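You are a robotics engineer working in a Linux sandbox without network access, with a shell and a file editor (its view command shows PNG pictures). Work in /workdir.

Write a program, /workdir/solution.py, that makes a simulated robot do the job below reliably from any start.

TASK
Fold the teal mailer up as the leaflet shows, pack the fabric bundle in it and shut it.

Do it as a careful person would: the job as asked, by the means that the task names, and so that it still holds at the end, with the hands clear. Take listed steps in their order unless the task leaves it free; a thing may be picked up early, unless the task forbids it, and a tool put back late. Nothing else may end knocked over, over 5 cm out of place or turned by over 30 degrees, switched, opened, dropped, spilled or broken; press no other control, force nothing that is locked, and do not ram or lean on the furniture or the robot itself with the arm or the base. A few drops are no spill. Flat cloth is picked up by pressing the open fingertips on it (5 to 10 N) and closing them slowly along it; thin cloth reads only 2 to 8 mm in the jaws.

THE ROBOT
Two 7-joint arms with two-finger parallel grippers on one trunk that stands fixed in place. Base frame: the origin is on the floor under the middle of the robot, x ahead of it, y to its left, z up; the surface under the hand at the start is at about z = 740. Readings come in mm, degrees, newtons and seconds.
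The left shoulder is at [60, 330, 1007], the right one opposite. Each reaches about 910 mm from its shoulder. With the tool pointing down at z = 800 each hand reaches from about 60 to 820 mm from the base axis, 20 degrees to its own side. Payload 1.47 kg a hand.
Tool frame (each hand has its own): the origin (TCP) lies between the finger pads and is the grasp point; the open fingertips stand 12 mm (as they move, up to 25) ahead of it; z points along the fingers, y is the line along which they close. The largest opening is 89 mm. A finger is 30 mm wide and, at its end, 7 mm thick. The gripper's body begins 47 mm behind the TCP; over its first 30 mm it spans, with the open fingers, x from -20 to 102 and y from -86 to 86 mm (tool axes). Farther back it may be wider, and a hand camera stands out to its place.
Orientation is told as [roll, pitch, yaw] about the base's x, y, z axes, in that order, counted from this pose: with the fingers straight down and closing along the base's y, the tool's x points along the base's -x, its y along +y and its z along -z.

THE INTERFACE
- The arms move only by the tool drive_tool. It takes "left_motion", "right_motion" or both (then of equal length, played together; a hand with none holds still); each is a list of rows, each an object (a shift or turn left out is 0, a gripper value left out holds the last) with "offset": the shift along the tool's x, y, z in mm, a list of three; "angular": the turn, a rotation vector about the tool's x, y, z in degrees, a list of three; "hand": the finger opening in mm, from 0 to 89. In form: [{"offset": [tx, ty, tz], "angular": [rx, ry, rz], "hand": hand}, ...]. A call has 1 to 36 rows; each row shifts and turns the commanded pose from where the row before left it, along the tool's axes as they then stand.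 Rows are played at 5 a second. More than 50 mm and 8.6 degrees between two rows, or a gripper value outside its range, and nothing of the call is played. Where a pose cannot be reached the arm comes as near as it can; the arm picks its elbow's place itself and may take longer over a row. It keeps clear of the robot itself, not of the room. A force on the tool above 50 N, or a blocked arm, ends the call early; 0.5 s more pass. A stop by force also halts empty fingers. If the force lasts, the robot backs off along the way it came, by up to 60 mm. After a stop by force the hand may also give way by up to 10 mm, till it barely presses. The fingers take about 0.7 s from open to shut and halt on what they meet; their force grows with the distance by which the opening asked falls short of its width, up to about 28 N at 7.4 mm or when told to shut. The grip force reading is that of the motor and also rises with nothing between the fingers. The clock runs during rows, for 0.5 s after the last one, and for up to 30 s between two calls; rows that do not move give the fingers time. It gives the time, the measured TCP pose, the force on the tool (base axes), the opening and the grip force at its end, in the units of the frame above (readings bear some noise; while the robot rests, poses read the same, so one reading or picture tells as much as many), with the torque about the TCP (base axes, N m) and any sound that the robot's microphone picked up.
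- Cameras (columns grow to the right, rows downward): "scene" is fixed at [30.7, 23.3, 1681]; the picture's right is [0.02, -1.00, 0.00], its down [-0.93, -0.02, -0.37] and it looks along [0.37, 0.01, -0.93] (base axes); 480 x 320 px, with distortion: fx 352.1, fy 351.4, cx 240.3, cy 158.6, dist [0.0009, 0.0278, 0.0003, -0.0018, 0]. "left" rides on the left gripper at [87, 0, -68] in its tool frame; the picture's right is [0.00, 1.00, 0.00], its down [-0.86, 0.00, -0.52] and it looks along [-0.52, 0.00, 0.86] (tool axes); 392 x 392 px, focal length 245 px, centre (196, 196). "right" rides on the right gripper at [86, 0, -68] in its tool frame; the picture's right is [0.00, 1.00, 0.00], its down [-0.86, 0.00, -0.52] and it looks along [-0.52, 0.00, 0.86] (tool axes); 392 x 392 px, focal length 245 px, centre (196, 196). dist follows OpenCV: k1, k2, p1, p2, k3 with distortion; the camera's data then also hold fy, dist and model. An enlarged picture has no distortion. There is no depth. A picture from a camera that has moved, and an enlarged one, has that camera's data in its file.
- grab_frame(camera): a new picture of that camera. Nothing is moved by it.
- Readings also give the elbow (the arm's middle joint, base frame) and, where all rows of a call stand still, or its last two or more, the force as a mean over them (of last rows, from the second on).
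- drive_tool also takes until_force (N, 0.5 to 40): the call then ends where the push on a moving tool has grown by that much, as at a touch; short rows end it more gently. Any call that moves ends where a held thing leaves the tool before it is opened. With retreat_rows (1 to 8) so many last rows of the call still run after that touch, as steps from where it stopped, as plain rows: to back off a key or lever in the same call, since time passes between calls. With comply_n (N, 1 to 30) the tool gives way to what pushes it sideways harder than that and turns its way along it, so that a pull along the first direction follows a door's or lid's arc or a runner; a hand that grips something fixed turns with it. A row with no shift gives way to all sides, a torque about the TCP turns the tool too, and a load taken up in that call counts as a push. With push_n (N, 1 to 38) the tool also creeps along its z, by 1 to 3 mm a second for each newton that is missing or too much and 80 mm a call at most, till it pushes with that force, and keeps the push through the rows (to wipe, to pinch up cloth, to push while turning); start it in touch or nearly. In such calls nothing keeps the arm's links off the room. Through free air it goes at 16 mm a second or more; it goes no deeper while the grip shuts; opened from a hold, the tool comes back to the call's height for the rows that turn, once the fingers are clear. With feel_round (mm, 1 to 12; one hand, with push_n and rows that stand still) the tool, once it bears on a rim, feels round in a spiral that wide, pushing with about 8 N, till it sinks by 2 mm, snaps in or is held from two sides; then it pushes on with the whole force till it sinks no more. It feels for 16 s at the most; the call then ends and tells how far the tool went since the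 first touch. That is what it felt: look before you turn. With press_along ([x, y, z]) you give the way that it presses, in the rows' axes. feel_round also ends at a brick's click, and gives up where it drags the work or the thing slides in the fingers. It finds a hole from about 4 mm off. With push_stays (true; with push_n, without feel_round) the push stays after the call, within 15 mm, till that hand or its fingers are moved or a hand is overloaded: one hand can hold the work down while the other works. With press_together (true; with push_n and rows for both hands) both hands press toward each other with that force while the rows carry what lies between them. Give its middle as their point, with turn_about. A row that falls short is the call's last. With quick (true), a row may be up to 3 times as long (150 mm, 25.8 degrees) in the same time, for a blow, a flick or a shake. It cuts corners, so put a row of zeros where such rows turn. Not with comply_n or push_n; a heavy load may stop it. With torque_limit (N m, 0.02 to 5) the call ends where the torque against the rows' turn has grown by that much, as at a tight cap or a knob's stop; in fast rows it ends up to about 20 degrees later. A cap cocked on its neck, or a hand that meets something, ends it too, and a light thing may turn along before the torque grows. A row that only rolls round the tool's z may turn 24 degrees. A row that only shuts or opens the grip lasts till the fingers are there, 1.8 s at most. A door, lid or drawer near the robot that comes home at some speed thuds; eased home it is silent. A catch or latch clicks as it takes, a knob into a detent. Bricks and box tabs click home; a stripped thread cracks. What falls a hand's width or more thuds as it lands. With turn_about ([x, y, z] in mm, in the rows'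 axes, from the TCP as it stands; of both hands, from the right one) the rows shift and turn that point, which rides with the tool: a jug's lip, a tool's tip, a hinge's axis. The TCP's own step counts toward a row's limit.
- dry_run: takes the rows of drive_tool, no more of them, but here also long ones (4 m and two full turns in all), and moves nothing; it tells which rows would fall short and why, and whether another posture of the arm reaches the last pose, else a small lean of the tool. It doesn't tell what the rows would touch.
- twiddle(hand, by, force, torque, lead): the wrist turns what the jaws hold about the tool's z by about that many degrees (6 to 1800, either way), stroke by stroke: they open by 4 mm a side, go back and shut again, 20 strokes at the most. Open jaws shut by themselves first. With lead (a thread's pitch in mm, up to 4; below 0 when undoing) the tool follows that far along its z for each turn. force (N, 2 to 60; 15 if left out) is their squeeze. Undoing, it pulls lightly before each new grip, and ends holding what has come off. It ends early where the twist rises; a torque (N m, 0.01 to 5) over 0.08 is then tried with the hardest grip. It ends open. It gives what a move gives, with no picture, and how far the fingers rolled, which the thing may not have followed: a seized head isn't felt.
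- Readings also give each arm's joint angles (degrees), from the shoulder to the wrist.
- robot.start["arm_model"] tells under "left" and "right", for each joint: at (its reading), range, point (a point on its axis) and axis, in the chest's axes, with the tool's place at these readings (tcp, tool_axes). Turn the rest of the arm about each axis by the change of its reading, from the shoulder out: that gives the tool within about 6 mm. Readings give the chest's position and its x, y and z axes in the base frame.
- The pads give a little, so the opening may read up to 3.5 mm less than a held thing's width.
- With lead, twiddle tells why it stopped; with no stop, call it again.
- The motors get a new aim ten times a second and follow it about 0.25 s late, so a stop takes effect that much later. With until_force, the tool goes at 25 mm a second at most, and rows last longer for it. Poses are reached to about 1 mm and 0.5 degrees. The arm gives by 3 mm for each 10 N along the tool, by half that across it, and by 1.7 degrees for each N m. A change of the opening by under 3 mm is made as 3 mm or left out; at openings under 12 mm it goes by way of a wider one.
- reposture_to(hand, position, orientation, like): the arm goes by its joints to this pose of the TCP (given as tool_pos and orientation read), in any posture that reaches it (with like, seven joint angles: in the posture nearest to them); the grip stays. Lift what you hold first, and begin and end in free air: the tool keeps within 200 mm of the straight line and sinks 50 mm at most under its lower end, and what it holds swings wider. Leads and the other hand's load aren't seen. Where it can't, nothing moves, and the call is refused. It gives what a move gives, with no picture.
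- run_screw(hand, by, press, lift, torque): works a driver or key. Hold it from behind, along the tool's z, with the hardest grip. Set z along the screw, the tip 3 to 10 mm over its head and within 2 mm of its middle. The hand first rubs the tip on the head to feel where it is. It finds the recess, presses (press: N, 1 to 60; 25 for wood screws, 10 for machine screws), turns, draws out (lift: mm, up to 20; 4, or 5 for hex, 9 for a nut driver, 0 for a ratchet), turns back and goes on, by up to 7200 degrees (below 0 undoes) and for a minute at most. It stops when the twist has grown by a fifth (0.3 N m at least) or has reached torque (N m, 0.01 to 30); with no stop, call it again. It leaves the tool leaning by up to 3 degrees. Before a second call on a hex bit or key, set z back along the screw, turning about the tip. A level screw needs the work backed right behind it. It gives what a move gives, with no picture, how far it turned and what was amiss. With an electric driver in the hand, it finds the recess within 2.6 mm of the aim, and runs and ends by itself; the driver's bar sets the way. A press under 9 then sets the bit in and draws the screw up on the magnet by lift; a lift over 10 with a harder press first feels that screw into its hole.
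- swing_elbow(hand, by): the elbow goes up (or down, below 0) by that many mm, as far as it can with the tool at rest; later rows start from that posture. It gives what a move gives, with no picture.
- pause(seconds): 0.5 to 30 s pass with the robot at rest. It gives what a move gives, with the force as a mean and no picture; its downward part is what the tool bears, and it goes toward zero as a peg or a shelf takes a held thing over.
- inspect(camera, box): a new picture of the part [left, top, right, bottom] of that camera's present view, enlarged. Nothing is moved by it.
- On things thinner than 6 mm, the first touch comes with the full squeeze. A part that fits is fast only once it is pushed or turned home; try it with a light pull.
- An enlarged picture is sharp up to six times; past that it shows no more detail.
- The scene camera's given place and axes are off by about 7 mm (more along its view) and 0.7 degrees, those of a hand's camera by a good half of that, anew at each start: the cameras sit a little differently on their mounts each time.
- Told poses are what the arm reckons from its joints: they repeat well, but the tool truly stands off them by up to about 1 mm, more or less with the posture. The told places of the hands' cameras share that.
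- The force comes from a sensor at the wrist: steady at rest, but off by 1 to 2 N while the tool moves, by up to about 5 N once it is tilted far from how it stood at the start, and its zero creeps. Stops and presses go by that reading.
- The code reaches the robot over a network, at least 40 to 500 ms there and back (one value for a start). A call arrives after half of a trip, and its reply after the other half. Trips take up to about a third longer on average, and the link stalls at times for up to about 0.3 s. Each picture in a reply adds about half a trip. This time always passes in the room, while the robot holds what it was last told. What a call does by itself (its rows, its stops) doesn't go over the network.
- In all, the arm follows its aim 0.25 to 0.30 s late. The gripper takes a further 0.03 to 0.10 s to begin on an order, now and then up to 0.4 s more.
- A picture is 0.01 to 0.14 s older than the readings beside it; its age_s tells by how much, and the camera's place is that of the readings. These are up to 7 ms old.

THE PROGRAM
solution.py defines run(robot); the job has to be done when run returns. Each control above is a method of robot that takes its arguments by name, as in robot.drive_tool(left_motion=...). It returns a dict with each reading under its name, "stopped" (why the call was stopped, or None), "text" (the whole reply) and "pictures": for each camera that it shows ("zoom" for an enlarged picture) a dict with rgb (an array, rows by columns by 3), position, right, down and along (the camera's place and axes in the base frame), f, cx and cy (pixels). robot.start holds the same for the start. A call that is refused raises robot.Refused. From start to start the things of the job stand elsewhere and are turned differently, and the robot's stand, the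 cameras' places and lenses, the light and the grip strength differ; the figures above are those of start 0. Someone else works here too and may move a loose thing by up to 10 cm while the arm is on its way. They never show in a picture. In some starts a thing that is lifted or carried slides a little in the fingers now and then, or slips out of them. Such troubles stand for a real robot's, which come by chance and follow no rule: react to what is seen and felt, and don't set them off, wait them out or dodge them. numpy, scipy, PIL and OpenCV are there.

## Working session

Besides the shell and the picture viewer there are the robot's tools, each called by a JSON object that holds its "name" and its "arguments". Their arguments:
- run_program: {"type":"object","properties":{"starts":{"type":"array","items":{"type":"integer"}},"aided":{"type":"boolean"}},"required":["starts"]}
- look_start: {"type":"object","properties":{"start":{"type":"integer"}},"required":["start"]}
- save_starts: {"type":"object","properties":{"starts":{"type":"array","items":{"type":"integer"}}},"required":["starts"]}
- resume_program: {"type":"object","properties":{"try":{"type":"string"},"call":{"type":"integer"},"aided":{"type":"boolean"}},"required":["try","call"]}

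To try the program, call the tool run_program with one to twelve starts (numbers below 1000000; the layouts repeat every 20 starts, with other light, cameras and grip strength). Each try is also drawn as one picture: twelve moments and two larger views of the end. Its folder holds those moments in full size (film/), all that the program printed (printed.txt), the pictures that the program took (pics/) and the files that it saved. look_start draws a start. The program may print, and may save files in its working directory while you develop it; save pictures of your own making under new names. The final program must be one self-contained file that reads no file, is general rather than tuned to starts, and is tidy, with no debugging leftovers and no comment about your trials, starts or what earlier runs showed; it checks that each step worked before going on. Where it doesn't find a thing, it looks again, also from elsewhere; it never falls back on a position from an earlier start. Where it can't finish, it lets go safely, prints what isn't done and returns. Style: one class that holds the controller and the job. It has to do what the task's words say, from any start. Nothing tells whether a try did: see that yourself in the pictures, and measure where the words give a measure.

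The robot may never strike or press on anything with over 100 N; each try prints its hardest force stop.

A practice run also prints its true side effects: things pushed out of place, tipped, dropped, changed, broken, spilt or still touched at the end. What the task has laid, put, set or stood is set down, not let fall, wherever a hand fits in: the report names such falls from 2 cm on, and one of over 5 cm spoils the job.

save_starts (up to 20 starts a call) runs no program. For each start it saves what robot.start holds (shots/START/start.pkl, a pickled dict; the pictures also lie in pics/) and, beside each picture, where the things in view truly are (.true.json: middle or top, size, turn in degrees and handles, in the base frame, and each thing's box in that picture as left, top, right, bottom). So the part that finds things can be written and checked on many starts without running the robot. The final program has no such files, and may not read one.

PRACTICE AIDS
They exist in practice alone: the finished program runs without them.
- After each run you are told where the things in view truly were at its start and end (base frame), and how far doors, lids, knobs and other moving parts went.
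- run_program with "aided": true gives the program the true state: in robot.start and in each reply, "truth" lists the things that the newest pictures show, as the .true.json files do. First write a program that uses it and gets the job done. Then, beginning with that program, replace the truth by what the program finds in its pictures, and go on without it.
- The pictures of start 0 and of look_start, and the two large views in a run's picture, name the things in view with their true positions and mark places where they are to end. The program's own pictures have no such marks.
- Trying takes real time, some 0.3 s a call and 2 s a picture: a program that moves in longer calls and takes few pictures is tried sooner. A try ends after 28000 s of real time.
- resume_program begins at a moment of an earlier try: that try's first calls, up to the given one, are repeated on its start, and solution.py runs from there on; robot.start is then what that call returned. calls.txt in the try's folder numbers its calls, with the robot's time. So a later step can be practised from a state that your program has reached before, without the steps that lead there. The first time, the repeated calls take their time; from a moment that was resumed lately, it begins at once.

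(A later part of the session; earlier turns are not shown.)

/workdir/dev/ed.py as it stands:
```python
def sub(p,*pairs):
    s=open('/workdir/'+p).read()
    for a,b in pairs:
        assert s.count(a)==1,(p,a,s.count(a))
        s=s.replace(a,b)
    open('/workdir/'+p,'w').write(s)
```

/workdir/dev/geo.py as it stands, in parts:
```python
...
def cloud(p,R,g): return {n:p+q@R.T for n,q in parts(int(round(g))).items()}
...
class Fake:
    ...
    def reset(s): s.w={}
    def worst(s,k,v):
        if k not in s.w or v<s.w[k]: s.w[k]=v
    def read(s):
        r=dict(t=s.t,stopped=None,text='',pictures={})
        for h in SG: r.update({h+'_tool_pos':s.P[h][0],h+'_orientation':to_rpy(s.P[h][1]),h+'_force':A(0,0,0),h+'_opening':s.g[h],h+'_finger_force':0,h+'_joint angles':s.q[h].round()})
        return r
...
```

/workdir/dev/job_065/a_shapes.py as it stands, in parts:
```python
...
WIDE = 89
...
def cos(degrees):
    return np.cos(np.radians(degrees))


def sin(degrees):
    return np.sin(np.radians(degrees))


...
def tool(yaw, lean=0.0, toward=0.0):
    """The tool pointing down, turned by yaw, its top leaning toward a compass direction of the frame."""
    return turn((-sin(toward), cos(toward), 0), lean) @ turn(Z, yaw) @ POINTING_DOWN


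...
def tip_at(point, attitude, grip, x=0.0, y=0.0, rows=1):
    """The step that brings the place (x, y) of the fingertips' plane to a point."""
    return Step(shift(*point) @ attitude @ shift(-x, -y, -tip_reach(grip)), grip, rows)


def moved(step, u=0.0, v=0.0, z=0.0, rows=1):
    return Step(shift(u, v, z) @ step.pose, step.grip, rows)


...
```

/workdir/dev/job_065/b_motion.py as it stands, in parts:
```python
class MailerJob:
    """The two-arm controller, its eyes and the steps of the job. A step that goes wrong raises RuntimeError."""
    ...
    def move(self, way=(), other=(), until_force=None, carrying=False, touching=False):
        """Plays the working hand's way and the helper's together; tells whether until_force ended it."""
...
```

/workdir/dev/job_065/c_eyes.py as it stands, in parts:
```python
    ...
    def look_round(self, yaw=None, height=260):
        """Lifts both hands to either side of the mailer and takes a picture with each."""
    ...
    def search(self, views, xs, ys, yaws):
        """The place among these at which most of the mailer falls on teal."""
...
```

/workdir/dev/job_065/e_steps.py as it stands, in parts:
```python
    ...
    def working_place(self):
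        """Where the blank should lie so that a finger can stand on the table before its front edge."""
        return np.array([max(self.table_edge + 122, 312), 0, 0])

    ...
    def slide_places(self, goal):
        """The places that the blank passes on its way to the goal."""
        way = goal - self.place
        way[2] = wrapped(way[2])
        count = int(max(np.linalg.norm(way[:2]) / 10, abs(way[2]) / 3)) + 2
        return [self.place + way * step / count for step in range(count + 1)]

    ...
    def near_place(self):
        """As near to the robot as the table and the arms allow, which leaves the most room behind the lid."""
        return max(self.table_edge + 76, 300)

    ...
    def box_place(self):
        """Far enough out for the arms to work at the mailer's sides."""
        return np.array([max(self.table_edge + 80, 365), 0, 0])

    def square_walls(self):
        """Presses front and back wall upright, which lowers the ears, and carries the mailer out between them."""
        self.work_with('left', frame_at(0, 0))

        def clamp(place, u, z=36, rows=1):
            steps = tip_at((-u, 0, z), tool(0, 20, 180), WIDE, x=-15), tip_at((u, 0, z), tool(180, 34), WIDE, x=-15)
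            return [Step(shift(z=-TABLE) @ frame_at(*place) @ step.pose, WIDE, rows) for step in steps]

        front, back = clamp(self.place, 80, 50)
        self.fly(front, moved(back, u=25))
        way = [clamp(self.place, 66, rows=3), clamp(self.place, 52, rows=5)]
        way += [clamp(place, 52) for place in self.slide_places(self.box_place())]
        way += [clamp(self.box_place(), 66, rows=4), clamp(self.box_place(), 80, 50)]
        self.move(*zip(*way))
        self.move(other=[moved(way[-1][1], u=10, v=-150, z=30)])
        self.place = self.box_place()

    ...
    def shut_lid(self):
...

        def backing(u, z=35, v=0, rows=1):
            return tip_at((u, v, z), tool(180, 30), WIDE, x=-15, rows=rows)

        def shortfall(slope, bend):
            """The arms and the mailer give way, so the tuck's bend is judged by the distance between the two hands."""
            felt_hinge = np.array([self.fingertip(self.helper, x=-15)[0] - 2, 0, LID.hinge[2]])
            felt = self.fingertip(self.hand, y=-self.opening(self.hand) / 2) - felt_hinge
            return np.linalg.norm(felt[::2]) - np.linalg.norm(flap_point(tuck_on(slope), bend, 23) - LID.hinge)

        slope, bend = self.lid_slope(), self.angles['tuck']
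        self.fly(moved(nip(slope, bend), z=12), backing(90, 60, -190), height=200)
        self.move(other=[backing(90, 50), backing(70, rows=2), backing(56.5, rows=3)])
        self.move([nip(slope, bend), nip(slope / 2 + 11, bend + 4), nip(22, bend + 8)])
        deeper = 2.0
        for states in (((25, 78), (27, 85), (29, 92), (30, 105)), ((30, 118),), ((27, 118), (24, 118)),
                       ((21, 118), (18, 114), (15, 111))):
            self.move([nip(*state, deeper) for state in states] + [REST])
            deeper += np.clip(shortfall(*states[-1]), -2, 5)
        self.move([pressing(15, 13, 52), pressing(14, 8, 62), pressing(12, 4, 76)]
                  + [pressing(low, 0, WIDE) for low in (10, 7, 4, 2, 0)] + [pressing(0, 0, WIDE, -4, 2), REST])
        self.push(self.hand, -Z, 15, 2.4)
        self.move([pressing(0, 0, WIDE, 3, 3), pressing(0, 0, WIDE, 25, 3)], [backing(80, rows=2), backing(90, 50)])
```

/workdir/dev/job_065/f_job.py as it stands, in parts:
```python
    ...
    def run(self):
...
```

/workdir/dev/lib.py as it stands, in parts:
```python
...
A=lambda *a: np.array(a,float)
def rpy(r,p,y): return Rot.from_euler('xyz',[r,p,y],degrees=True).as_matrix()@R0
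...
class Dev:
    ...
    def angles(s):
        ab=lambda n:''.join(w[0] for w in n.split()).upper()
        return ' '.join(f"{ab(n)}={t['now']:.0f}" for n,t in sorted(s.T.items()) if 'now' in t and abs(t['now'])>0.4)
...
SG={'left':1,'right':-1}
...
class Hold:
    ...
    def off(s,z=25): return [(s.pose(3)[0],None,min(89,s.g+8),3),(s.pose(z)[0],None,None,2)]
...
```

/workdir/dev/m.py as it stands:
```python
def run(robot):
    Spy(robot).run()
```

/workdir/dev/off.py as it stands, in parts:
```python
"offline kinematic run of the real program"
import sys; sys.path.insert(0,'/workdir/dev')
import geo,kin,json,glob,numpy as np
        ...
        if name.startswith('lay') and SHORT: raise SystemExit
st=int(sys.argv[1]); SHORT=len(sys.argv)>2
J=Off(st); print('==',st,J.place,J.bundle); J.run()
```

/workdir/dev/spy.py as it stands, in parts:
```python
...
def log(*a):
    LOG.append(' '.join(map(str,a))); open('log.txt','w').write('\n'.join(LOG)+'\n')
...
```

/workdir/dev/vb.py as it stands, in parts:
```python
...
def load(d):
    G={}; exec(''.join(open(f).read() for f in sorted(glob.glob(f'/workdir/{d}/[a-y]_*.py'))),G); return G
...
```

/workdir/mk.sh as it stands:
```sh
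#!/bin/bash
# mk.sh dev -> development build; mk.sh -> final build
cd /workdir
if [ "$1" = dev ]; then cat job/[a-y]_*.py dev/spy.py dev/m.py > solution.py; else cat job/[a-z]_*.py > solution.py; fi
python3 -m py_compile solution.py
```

```bash
cd /workdir; ls shots; ls shots/1 shots/1/pics; python3 - <<'E'
import json,glob
for f in glob.glob('/workdir/shots/1/pics/*.true.json'):
    print(f,[t['name'] for t in json.load(open(f))['things'] if 'mailer' not in t['name']])
E
```

```text
0
1
10
11
12
13
14
15
16
17
18
19
2
3
4
5
6
7
8
9
shots/1:
pics
start.pkl

shots/1/pics:
000_left.json
000_left.png
000_left.true.json
000_right.json
000_right.png
000_right.true.json
000_scene.json
000_scene.png
000_scene.true.json
/workdir/shots/1/pics/000_scene.true.json ['fabric bundle']
/workdir/shots/1/pics/000_right.true.json ['fabric bundle']
/workdir/shots/1/pics/000_left.true.json ['fabric bundle']
```

```bash
cd /workdir; cat > dev/lf.py <<'E'
import json,glob,numpy as np,re,pickle
def leaflets():
    out={}
    for st in range(20):
        T={t['name']:t for f in glob.glob(f'/workdir/shots/{st}/pics/*.true.json') for t in json.load(open(f))['things']}
        L=T.get('leaflet'); edge=None
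        for d in sorted(glob.glob('/workdir/runs/06*_start*')):
            if int(d.split('start')[1])%20!=st: continue
            try: edge=float(re.search(r'# edge (\S+)',open(d+'/log.txt').read()).group(1))
            except Exception: pass
            if L is None:
                for f in sorted(glob.glob(d+'/sv0[1-3].pkl')):
                    L=L or pickle.load(open(f,'rb'))['things'].get('leaflet')
        out[st]=(L,T['teal mailer'],T['fabric bundle'],edge)
    return out
def face(L):
    c=np.array(L['centre'][:2]); y=np.radians(L['yaw']); a=np.array([np.cos(y),np.sin(y)]); n=np.array([-a[1],a[0]]); n*=np.sign(n[0])
    return c-n*96.5,a,n
if __name__=='__main__':
  for st,(L,m,b,edge) in leaflets().items():
    s=''
    if L:
        p,a,n=face(L); e=[p-210*a,p+210*a]; x0=p[0]+(0-p[1])*a[0]/a[1]
        s=f"leaf {np.round(L['centre'][:2])} {L['yaw']:.0f} edge {np.round(e[0])} {np.round(e[1])} x@0 {x0:.0f}"
    print(st,s,'| mailer',np.round(m['centre'][:2]),round((m['yaw']+90+180)%360-180),'| bundle',np.round(b['centre'][:2]),edge)
E
python3 dev/lf.py
```

```text
0 leaf [744.  90.] -95 edge [666. 308.] [ 630. -111.] x@0 639 | mailer [299. 100.] -2 | bundle [ 391. -175.] 181.7
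1 leaf [703. 189.] -83 edge [582. 386.] [633. -31.] x@0 629 | mailer [352. 102.] -1 | bundle [ 412. -163.] 182.6
2 leaf [815.  88.] -91 edge [722. 300.] [ 715. -120.] x@0 717 | mailer [419.  33.] 101 | bundle [ 565. -135.] 232.6
3 leaf [714.  35.] -104 edge [671. 262.] [ 570. -145.] x@0 606 | mailer [351. 117.] -34 | bundle [ 409. -164.] 182.5
4  | mailer [326.  35.] -1 | bundle [ 427. -255.] 236.0
5 leaf [738. 133.] -82 edge [613. 328.] [672. -88.] x@0 659 | mailer [333. 139.] -10 | bundle [ 367. -167.] 183.2
6  | mailer [442. 117.] 0 | bundle [ 401. -162.] 228.2
7 leaf [734. 186.] -72 edge [577. 356.] [707. -44.] x@0 693 | mailer [320.  79.] 7 | bundle [ 471. -246.] 233.3
8  | mailer [331.  24.] 24 | bundle [541. -98.] 181.5
9  | mailer [334. 140.] 18 | bundle [ 457. -162.] 180.9
10  | mailer [294. 185.] -11 | bundle [ 368. -117.] 181.9
11 leaf [713. 170.] -81 edge [585. 362.] [651. -53.] x@0 642 | mailer [336. 136.] -14 | bundle [ 509. -288.] 181.9
12  | mailer [353.  68.] 28 | bundle [ 438. -305.] 234.9
13  | mailer [366. 114.] 28 | bundle [ 477. -174.] 235.6
14  | mailer [391.  93.] -3 | bundle [ 498. -133.] 232.5
15  | mailer [398.  80.] -2 | bundle [ 529. -235.] 231.2
16  | mailer [328.  89.] -11 | bundle [ 381. -181.] 182.6
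17  | mailer [344.  84.] -13 | bundle [ 563. -152.] 181.7
18  | mailer [338.  -8.] -17 | bundle [ 490. -317.] 233.0
19  | mailer [361. 239.] -36 | bundle [351. -84.] 180.4
```

```bash
cd /workdir; ls runs/065_start49 runs/065_start49/film | head -60; tail -30 runs/065_start49/log.txt | cut -c1-200
```

```text
runs/065_start49:
calls.txt
film
film.png
log.txt
pics
printed.txt
solution.py
sv01.pkl
sv02.pkl
sv03.pkl
sv04.pkl
sv05.pkl
sv06.pkl
sv07.pkl
sv08.pkl
sv09.pkl
sv10.pkl
sv11.pkl
sv12.pkl
sv13.pkl
sv14.pkl
sv15.pkl
sv16.pkl
sv17.pkl
sv18.pkl
sv19.pkl
sv20.pkl
sv21.pkl
sv22.pkl
sv23.pkl

runs/065_start49/film:
00_0s.png
01_30s.png
02_51s.png
03_87s.png
04_112s.png
05_176s.png
06_237s.png
07_338s.png
08_419s.png
09_589s.png
10_675s.png
11_785s.png
#20 call 282 t708 pack the bundle: place [365.    4.5   0.8] err [-1.   1.3  0.3] match 0.89 FW=90 BW=89 L=-16 T=38 LW=87 LOW=89 LWT=88 LIW=91 RW=88(-5) ROW=89 RWT=89 RIW=90
  283 helper_as H[-63.6 123.7 247.7]F[-0.4 -0.   0.3]g89 O[  19.6 -280.3  247.4]F[-0.6  0.7 -0.7]g89
  284 fly H[-38.1 214.3 277.5]F[-0.5  0.3 -0.1]g89 O[  19.9 -279.6  247.5]F[-0.4 -0.  -0.5]g89
  286 fly H[ 70.6   0.  202.6]F[-0.1  0.1  0.2]g89 O[  19.6 -279.4  247.6]F[0.2 0.4 0. ]g89
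  287 bend_tuck H[ 39.    0.7 191.9]F[-0.3  0.3  0. ]g89 O[  19.6 -279.5  247.6]F[-0.3  0.5 -0.2]g89
  288 fly H[ 19.2 125.1 248.1]F[-0.5 -0.4  0.1]g89 O[  99.6 -125.2  248.6]F[-0.3 -0.1  0.1]g89
  289 look_roun H[ 19.3 124.9 248.2]F[-0.5 -0.5  0.1]g89 O[  99.6 -125.4  248.6]F[-0.5 -0.1  0. ]g89
#21 call 291 t728 bend the tuck again: place [364.7   4.7   0.7] err [-1.3  1.3  0.1] match 0.94 FW=90 BW=90 L=-5 T=53(-3) LW=87 LOW=89 LWT=88 LIW=91 RW=88(-5) ROW=89 RWT=89 RIW=90
  292 helper_as H[ 98.6 126.6 248.6]F[-0.7 -0.   0.1]g89 O[  21.7 -279.   248.5]F[-0.5  0.6 -0.2]g89
  293 fly H[ 51.7  -0.4 186.5]F[-0.5  0.1  0.1]g89 O[  21.7 -279.1  248.5]F[-0.4  0.5 -0.5]g89
  294 lower_lid H[ -7.8   0.5 141.5]F[-0.3  0.1  0.2]g89 O[  21.7 -279.1  248.5]F[-0.6  0.3 -0.1]g89
  295 fly H[ 19.7 125.7 246.7]F[-0.6 -0.4 -0.2]g89 O[ 100.4 -125.3  248.1]F[-0.9  0.  -0.1]g89
  296 look_roun H[ 19.7 125.7 246.7]F[-0.7 -0.3 -0.2]g89 O[ 100.4 -125.3  248.1]F[-0.7  0.1  0.1]g89
#22 call 298 t750 lower the lid: place [371.6   5.    0.9] err [-2.2  1.2  0. ] match 0.94 FW=90(+3) BW=91 L=36 T=53(-4) LW=87 LOW=89 LWT=88 LIW=91 RW=88(-5) ROW=89 RWT=89 RIW=90
  299 fly H[-24.4   0.  148.3]F[-0.9 -0.7  0.1]g28 O[ 103.4 -190.8   52.8]F[ 0.1 -0.3  0. ]g89
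  300 shut_lid H[-24.2   0.  148.4]F[-1.1 -0.8  0.2]g28 O[70.5  1.  27.4]F[ 0.2  0.2 -0.1]g89
  301 shut_lid H[-46.5  -0.2  79.7]F[-1.9 -0.8  1.4]g43 O[70.8  0.6 27.3]F[0.5 0.1 0.2]g89
  302 shut_lid H[-25.2  -0.4  83.3]F[-6.1 -0.9  2.5]g38 O[72.7 -0.1 27.7]F[ 3.9  0.  -0.5]g89
  303 shut_lid H[-18.   -1.2  81.6]F[-4.2 -1.7  1.8]g37 O[73.1 -0.5 28.2]F[ 3.8 -0.1  0. ]g89
  304 shut_lid H[-19.6  -0.9  71.7]F[-6.3 -1.5  2.6]g40 O[73.1 -0.4 28.2]F[ 5.  -0.2  0.3]g89
  305 shut_lid H[-18.3  -0.4  57.9]F[-6.  -2.   1.5]g50 O[72.9 -0.2 28.1]F[4.5 0.  0.1]g89
  306 shut_lid H[-43.7  -0.9  48.9]F[0.1 1.5 5.4]g89 O[70.2  0.3 27.1]F[ 0.2  0.1 -0.2]g89
  307 nudge H[-43.5  -1.   46. ]F[0.6 1.5 5.9]g89 O[70.2  0.3 27.1]F[0.  0.1 0. ]g89
  308 nudge H[-41.2  -1.2  44.8]F[2.8 2.2 9.4]g90 O[70.2  0.3 27.1]F[ 0.1  0.1 -0.3]g89
  309 nudge H[-40.1  -1.8  43.6]F[ 2.6  3.  12. ]g90 O[70.2  0.4 27.1]F[ 0.2  0.1 -0.2]g89
  310 nudge H[-39.7  -1.8  43.3]F[ 3.1  3.5 13.1]g90 O[70.2  0.3 27.1]F[ 0.2 -0.  -0.3]g89
  311 shut_lid H[-45.3   0.3  74.6]F[-0.6 -0.3 -0.2]g88 O[103.7   0.2  42.3]F[ 0.2 -0.1  0. ]g89
  312 fly H[ 20.1 125.7 247.2]F[-0.4 -0.1 -0.3]g88 O[ 100.3 -125.   247.7]F[-0.6  0.3  0.1]g89
  313 look_roun H[ 20.1 125.7 247.2]F[-0.3 -0.2 -0.4]g88 O[ 100.4 -124.7  247.7]F[-0.4  0.1 -0.1]g89
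#23 call 315 t784 shut the lid: place [369.    3.5   0.8] err [-2.   1.1  0.3] match 0.98 FW=89 BW=91 L=91 T=88 LW=89(-3) LOW=89 LWT=88 LIW=91 RW=89(-6) ROW=89 RWT=89 RIW=90
```

View /workdir/start0/pics/000_left.png

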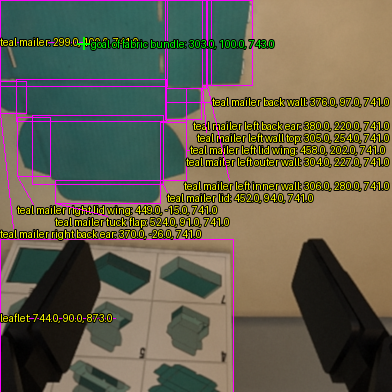

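```bash
cd /workdir; cat > dev/lfo.py <<'E'
"offline: clearance of the hands to the leaflet, per step"
import sys; sys.path.insert(0,'/workdir/dev')
src=open('/workdir/dev/off.py').read().split("st=int(sys.argv[1])")[0]
exec(src)
from geo import A,Rot,SG,cloud,rpy
LEAF={0:(744,90,-95),1:(703,189,-83),3:(714,35,-104),9:(705,73,-102),11:(713,170,-81),5:(738,133,-82),7:(734,186,-72)}
def clearance(P,L,lean=0.45):
    c=np.array(L[:2],float); y=np.radians(L[2]); a=np.array([np.cos(y),np.sin(y)]); n=np.array([-a[1],a[0]]); n*=np.sign(n[0])
    q=P[:,:2]-(c-n*96.5); z=P[:,2]-740
    d=np.maximum.reduce([(lean*z-q@n)/np.hypot(1,lean),abs(q@a)-210,z-265]); i=d.argmin(); return round(d[i]),tuple(np.round(P[i]-(0,0,740)).astype(int).tolist())
class Quick(geo.Fake):
    def drive_tool(s,left_motion=None,right_motion=None,**kw):
        M={h:m for h,m in (('left',left_motion),('right',right_motion)) if m}
        f=sys._getframe(2); who=f.f_code.co_name
        for i in range(len(next(iter(M.values())))):
            for h,m in M.items():
                p,R=s.P[h]; s.P[h]=(p+R@A(*m[i]['offset']),R@Rot.from_rotvec(m[i]['angular'],degrees=True).as_matrix()); s.g[h]=m[i].get('hand',s.g[h])
                if s.P[h][0][0]>330:
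                    for n,c in cloud(*s.P[h],s.g[h]).items():
                        if c[:,0].max()>500:
                            for k in s.L: s.worst(k,clearance(c[::2],LEAF[k])+(h[0],n,who))
        return s.read()
    def reposture_to(s,hand,position,orientation,like):
        s.P[hand]=(A(*position),rpy(*orientation)); return s.read()
    def report(s,tag):
        bad={k:v for k,v in s.w.items() if v[0]<45}
        if bad: print(tag,*[f'\n     L{k}: {v}' for k,v in sorted(bad.items(),key=lambda kv:kv[1])[:2]])
        s.reset()
geo.Fake=Quick
class O2(Off):
    def fly(s,*a,**k): MailerJob.fly(s,*a,**k)
    def survey(s,c=()):
        s.angles.update(c); s.look_round()
for st in map(int,sys.argv[1:]):
    Quick.L=[st] if st in LEAF else [0]
    if st==3: Quick.L=[3,9]
    J=O2(st); J.table_edge={2:233,4:236,6:228,7:233,12:235,13:235,14:232,15:231,18:233}.get(st,182); print('==',st,J.place,J.bundle); J.run()
E
time python3 dev/lfo.py 3 9 1 11 7
```

```text
== 3 [351. 117. -34.] [ 409. -164.    4.]
clear the bundle out o 
     L3: (42, (565, -187, 99), 'r', 'camera', 'park_bundle')Traceback (most recent call last):
  File "/workdir/dev/lfo.py", line 37, in <module>
    J=O2(st); J.table_edge={2:233,4:236,6:228,7:233,12:235,13:235,14:232,15:231,18:233}.get(st,182); print('==',st,J.place,J.bundle); J.run()
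                                                                                                                                      ~~~~~^^
  File "<string>", line 1261, in run
  File "<string>", line 36, in carry_out
NameError: name 'SHORT' is not defined

real	0m2.375s
user	0m1.886s
sys	0m0.321s
```

```bash
cd /workdir; sed -i 's/^geo.Fake=Quick/geo.Fake=Quick; SHORT=False/' dev/lfo.py; time python3 dev/lfo.py 3 9 1 11 7 0
```

```text
== 3 [351. 117. -34.] [ 409. -164.    4.]
clear the bundle out o 
     L3: (42, (565, -187, 99), 'r', 'camera', 'park_bundle')
fold the back wall 
     L9: (-4, (583, -60, 2), 'l', 'finger', 'fold_back_wall') 
     L3: (7, (583, -60, 2), 'l', 'finger', 'fold_back_wall')
carry the mailer out 
     L9: (2, (602, -120, 85), 'r', 'camera', 'square_walls') 
     L3: (4, (604, -158, 92), 'r', 'camera', 'square_walls')
fold the right ears 
     L9: (35, (558, -146, 83), 'r', 'body', 'fold_ears') 
     L3: (38, (570, -183, 114), 'r', 'body', 'fold_ears')
square the walls 
     L9: (-3, (619, -15, 62), 'r', 'camera', 'fly') 
     L3: (4, (604, -158, 92), 'r', 'camera', 'square_walls')
pack the bundle 
     L3: (24, (582, -174, 102), 'r', 'camera', 'pack_bundle')
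shut the lid 
     L9: (-1, (603, -118, 79), 'r', 'camera', 'shut_lid') 
     L3: (2, (603, -156, 81), 'r', 'camera', 'shut_lid')
The mailer is folded, packed and shut.
== 9 [334. 140.  18.] [ 457. -162.   -6.]
fold the back wall 
     L9: (-4, (583, -60, 2), 'l', 'finger', 'fold_back_wall')
carry the mailer out 
     L9: (2, (602, -120, 85), 'r', 'camera', 'square_walls')
fold the right ears 
     L9: (35, (558, -146, 83), 'r', 'body', 'fold_ears')
square the walls 
     L9: (-3, (619, -15, 62), 'r', 'camera', 'fly')
shut the lid 
     L9: (-1, (603, -118, 79), 'r', 'camera', 'shut_lid')
The mailer is folded, packed and shut.
== 1 [352. 102.  -1.] [ 412. -163.   81.]
fold the back wall 
     L1: (35, (628, 3, 83), 'l', 'body', 'fold_back_wall')
square the walls 
     L1: (33, (619, 15, 62), 'r', 'camera', 'fly')
The mailer is folded, packed and shut.
== 11 [336. 136. -14.] [ 509. -288.  -32.]
square the walls 
     L11: (44, (619, 15, 62), 'r', 'camera', 'fly')
The mailer is folded, packed and shut.
== 7 [320.  79.   7.] [ 471. -246.   -4.]
The mailer is folded, packed and shut.
== 0 [299. 100.  -2.] [ 391. -175. -163.]
fold the back wall 
     L0: (42, (628, -27, 83), 'l', 'body', 'fold_back_wall')
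square the walls 
     L0: (42, (619, -15, 62), 'r', 'camera', 'fly')
The mailer is folded, packed and shut.
real	0m29.750s
user	0m26.239s
sys	0m3.661s
```

```bash
cd /workdir; python3 - <<'E'
exec(open('/workdir/dev/ed.py').read())
sub('job/e_steps.py',
("""        front, back = clamp(self.place, 80, 50)
        self.fly(front, moved(back, u=25))
        way = [clamp(self.place, 66, rows=3), clamp(self.place, 52, rows=5)]
        way += [clamp(place, 52) for place in self.slide_places(self.box_place())]
        way += [clamp(self.box_place(), 66, rows=4), clamp(self.box_place(), 80, 50)]
        self.move(*zip(*way))
        self.move(other=[moved(way[-1][1], u=10, v=-150, z=30)])
""",
"""        # The hands come and go on a slant, which keeps the rear one between the lid and the leaflet.
        self.fly(*clamp(self.place, 112, 210))
        way = [clamp(self.place, 72, 60, 5), clamp(self.place, 64, rows=3), clamp(self.place, 52, rows=5)]
        way += [clamp(place, 52) for place in self.slide_places(self.box_place())]
        way += [clamp(self.box_place(), *spot) for spot in ((64, 36, 4), (72, 60), (112, 210))]
        self.move(*zip(*way))
"""),
("""        def backing(u, z=35, v=0, rows=1):
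            return tip_at((u, v, z), tool(180, 30), WIDE, x=-15, rows=rows)
""","""        def backing(u, z=35, rows=1):
            return tip_at((u, 0, z), tool(180, 26), WIDE, x=-15, rows=rows)
"""),
("""backing(90, 60, -190), height=200)
        self.move(other=[backing(90, 50), backing(70, rows=2), backing(56.5, rows=3)])
""","""backing(90, 170), height=200)
        self.move(other=[backing(68, 60, 4), backing(65, rows=2), backing(56.5, rows=3)])
"""),
("[backing(80, rows=2), backing(90, 50)]","[backing(65, rows=3), backing(68, 60, 3)]"),
("max(self.table_edge + 76, 300)","max(self.table_edge + 76, 290)"),
)
E
python3 dev/lfo.py 3 9 1; cat > dev/off2.py <<'E'
import sys; sys.path.insert(0,'/workdir/dev')
exec(open('/workdir/dev/off.py').read().split("st=int(sys.argv[1])")[0]); SHORT=False
class O3(Off):
    def survey(s,c=()): s.angles.update(c); s.look_round()
    def steps(s):
        for st in super().steps():
            if st[0].startswith(WANT): yield st
            else:
                s.angles.update(st[2])
                if st[0].startswith('lay'): s.place=s.working_place()
WANT=tuple(sys.argv[2:])
J=O3(int(sys.argv[1])); J.table_edge=182; J.run()
E
time python3 dev/off2.py 9 draw 'fold the back' carry square shut
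```

```text
== 3 [351. 117. -34.] [ 409. -164.    4.]
clear the bundle out o 
     L3: (42, (565, -187, 99), 'r', 'camera', 'park_bundle')
fold the back wall 
     L9: (5, (573, -60, 2), 'l', 'finger', 'fold_back_wall') 
     L3: (16, (573, -60, 2), 'l', 'finger', 'fold_back_wall')
carry the mailer out 
     L9: (28, (578, -15, 48), 'r', 'camera', 'square_walls') 
     L3: (41, (578, -15, 48), 'r', 'camera', 'square_walls')
fold the right ears 
     L9: (35, (558, -146, 83), 'r', 'body', 'fold_ears') 
     L3: (38, (570, -183, 114), 'r', 'body', 'fold_ears')
square the walls 
     L9: (28, (578, -15, 48), 'r', 'camera', 'square_walls') 
     L3: (41, (578, -15, 48), 'r', 'camera', 'square_walls')
pack the bundle 
     L3: (24, (582, -174, 102), 'r', 'camera', 'pack_bundle')
shut the lid 
     L9: (38, (576, -15, 68), 'r', 'camera', 'shut_lid')
The mailer is folded, packed and shut.
== 9 [334. 140.  18.] [ 457. -162.   -6.]
fold the back wall 
     L9: (5, (573, -60, 2), 'l', 'finger', 'fold_back_wall')
carry the mailer out 
     L9: (28, (578, -15, 48), 'r', 'camera', 'square_walls')
fold the right ears 
     L9: (35, (558, -146, 83), 'r', 'body', 'fold_ears')
square the walls 
     L9: (28, (578, -15, 48), 'r', 'camera', 'square_walls')
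shut the lid 
     L9: (38, (576, -15, 68), 'r', 'camera', 'shut_lid')
The mailer is folded, packed and shut.
== 1 [352. 102.  -1.] [ 412. -163.   81.]
fold the back wall 
     L1: (44, (618, 3, 83), 'l', 'body', 'fold_back_wall')
The mailer is folded, packed and shut.
find t21 joint l:12,7 joint r:12,7
draw the mailer near t34 hands:15,body,body r.finger-F:-1 r.finger-FW:6
fold the back wall t71 joint r:9,4 r.finger-RIW:4 table:19,r,camera
carry the mailer out t86 table:25,r,camera
square the walls t98 table:25,r,camera
shut the lid t129 hands:17,knuckle,knuckle joint l:2,7
The mailer is folded, packed and shut.
real	1m28.789s
user	1m28.550s
sys	0m0.213s
```

```bash
cd /workdir; sed -i 's/table_edge + 76, 290/table_edge + 76, 300/' job/e_steps.py; (python3 dev/off2.py 9 draw 'fold the back' carry > /tmp/o300.txt &) ; sleep 3; sed -i 's/table_edge + 76, 300/table_edge + 76, 292/' job/e_steps.py; python3 dev/off2.py 9 'lean' pack bend lower shut; cat /tmp/o300.txt; grep -h "fold the back wall:" runs/06[45]*/log.txt | cut -c1-130; grep -h -B12 "fold the back wall:" runs/065_start49/log.txt | cut -c1-130
```

```text
find t21 joint l:12,7 joint r:12,7
lean the lid back t47 hands:11,finger,body joint l:15,4
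pack the bundle t78 hands:26,knuckle,camera joint r:9,4
bend the tuck again t96
lower the lid t112
shut the lid t138 hands:17,knuckle,knuckle
The mailer is folded, packed and shut.
find t21 joint l:12,7 joint r:12,7
draw the mailer near t33 hands:15,body,body r.finger-F:-1 r.finger-FW:6
fold the back wall t70 joint r:11,4 r.finger-RIW:4 table:19,r,camera
carry the mailer out t85 table:25,r,camera
The mailer is folded, packed and shut.
#7 call 106 t228 fold the back wall: place [301.6   6.3   0.2] err [-0.2  0.3 -0.1] match 0.89 FW=80 LFE=-33 RFE=-33 RBE=-35
#7 call 106 t214 fold the back wall: place [300.9   1.8   0.3] err [ 0.6 -0.7 -0. ] match 0.89 FW=80 LFE=-32 LBE=-34 RFE=-32 RBE=-
#7 call 112 t250 fold the back wall: place [309.2   3.2   0.5] err [ 0.2  0.6 -0. ] match 0.89 FW=82 LFE=-34 LBE=-34 RFE=-34(-3) R
#7 call 100 t196 fold the back wall: place [299.    4.3   0.7] err [-0.7  0.9 -0.1] match 0.90 LFE=-33 LBE=-36 RFE=-34 RBE=-36
#7 call 108 t212 fold the back wall: place [313.1   3.4   0.6] err [1.1 0.  0. ] match 0.89 FW=83 LFE=-34 LBE=-31 RFE=-34 RBE=-31
#7 call 108 t223 fold the back wall: place [302.2   4.    0.9] err [-0.8  1.  -0.2] match 0.90 LFE=-35 LBE=-33 RFE=-35(-3) RBE=-33
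#7 call 113 t246 fold the back wall: place [310.4   1.2   1.6] err [-1.  -0.8  0.2] match 0.83 LFE=-35 LBE=-35 RFE=-35 RBE=-35
#7 call 120 t228 fold the back wall: place [300.7   4.5   1.7] err [-0.9 -0.5  0.3] match 0.92 LFE=-34 LBE=-33 RFE=-34 RBE=-33
#7 call 103 t235 fold the back wall: place [301.2   4.7   0.4] err [0.4 0.2 0.1] match 0.91 FW=86 LFE=-34 LBE=-34 RFE=-34 RBE=-34
#7 call 110 t247 fold the back wall: place [300.3  -0.1   0.9] err [-0.7 -1.1 -0.2] match 0.91 LFE=-35 LBE=-34 RFE=-35 RBE=-34
#7 call 99 t208 fold the back wall: place [298.8   4.7   0.7] err [-0.9  1.3 -0.1] match 0.90 LFE=-32 LBE=-34 RFE=-32 RBE=-34
#6 call 85 t185 fold the back wall: place [299.    5.9   0.7] err [0.  0.9 0.2] match 0.92 LFE=-35 LBE=-30 RFE=-35 RBE=-30
#7 call 106 t238 fold the back wall: place [312.5   0.2   0.1] err [ 0.8 -1.3 -0.2] match 0.91 FW=83 LFE=-34 RFE=-34 RBE=-34
#7 call 101 t217 fold the back wall: place [312.9   3.4   0.3] err [ 1.9 -0.2 -0.2] match 0.90 LFE=-36 LBE=-32 RFE=-36 RBE=-32
#6 call 84 t207 fold the back wall: place [307.7   2.8   0.4] err [-0.3 -0.3 -0.1] match 0.92 FW=81 LFE=-33 LBE=-35 RFE=-33 RBE=-3
#6 call 87 t184 fold the back wall: place [309.6   0.6   0.8] err [-0.4 -0.8  0.3] match 0.87 LFE=-32 LBE=-36 RFE=-32 RBE=-36
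  85 nudge H[268.5  -9.1  48.6]F[-0.1  0.4 -0.4]g89 O[  -2.1 -169.     8.7]F[-1.5  0.4 20.1]g89
  86 fold_back H[268.3  -9.9   3.4]F[ 0.   0.1 -0.1]g89 O[  -2.1 -169.     8.7]F[-1.4  0.6 20.1]g89
  88 fold_back H[ 38.9 -10.7  24.5]F[ 6.2  2.1 12.9]g89 O[  -2.7 -168.9    8.5]F[-2.3  0.7 19.9]g89
  89 nudge H[ 37.3 -10.8  22.6]F[ 6.1  3.3 16.3]g90 O[  -2.7 -168.9    8.5]F[-2.3  0.5 19.6]g89
  90 nudge H[ 36.  -10.6  20.8]F[ 8.   4.  18.6]g90 O[  -2.7 -168.9    8.4]F[-2.5  0.5 19.8]g89
  91 nudge H[ 35.  -10.7  19.4]F[ 8.4  4.6 22.9]g90 O[  -2.8 -168.9    8.4]F[-2.7  0.5 19.8]g89
  92 nudge H[ 33.8 -11.1  17.4]F[ 8.7  5.1 26. ]g90 O[  -2.8 -168.9    8.4]F[-2.4  0.6 19.6]g89
  93 nudge H[ 32.1 -10.9  13.1]F[ 8.1  5.1 26. ]g90 O[  -2.8 -168.9    8.4]F[-2.3  0.4 19.6]g89
  94 fold_back H[140.4  -9.7 224.8]F[ 0.   0.5 -0.4]g89 O[  -3.  -168.9    8.4]F[-3.   1.1 19.4]g89
  95 fold_back H[140.7 -10.2 224.5]F[ 0.2  0.3 -0.6]g89 O[  -0.6 -168.9   31.9]F[-1.1 -0.3  0.3]g89
  96 fly H[-59.2 124.9 249.2]F[-0.6  0.3 -0.3]g89 O[  19.7 -124.4  248.5]F[-0.5 -0.5  0.1]g89
  97 look_roun H[-59.1 124.9 249.2]F[-0.4  0.3 -0.4]g89 O[  19.7 -124.4  248.5]F[-0.4 -0.3 -0.1]g89
#7 call 99 t208 fold the back wall: place [298.8   4.7   0.7] err [-0.9  1.3 -0.1] match 0.90 LFE=-32 LBE=-34 RFE=-32 RBE=-34
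```

```bash
cd /workdir; grep -n "table_edge + 76" job/e_steps.py; ./mk.sh dev
```

```text
150:        return max(self.table_edge + 76, 292)
```

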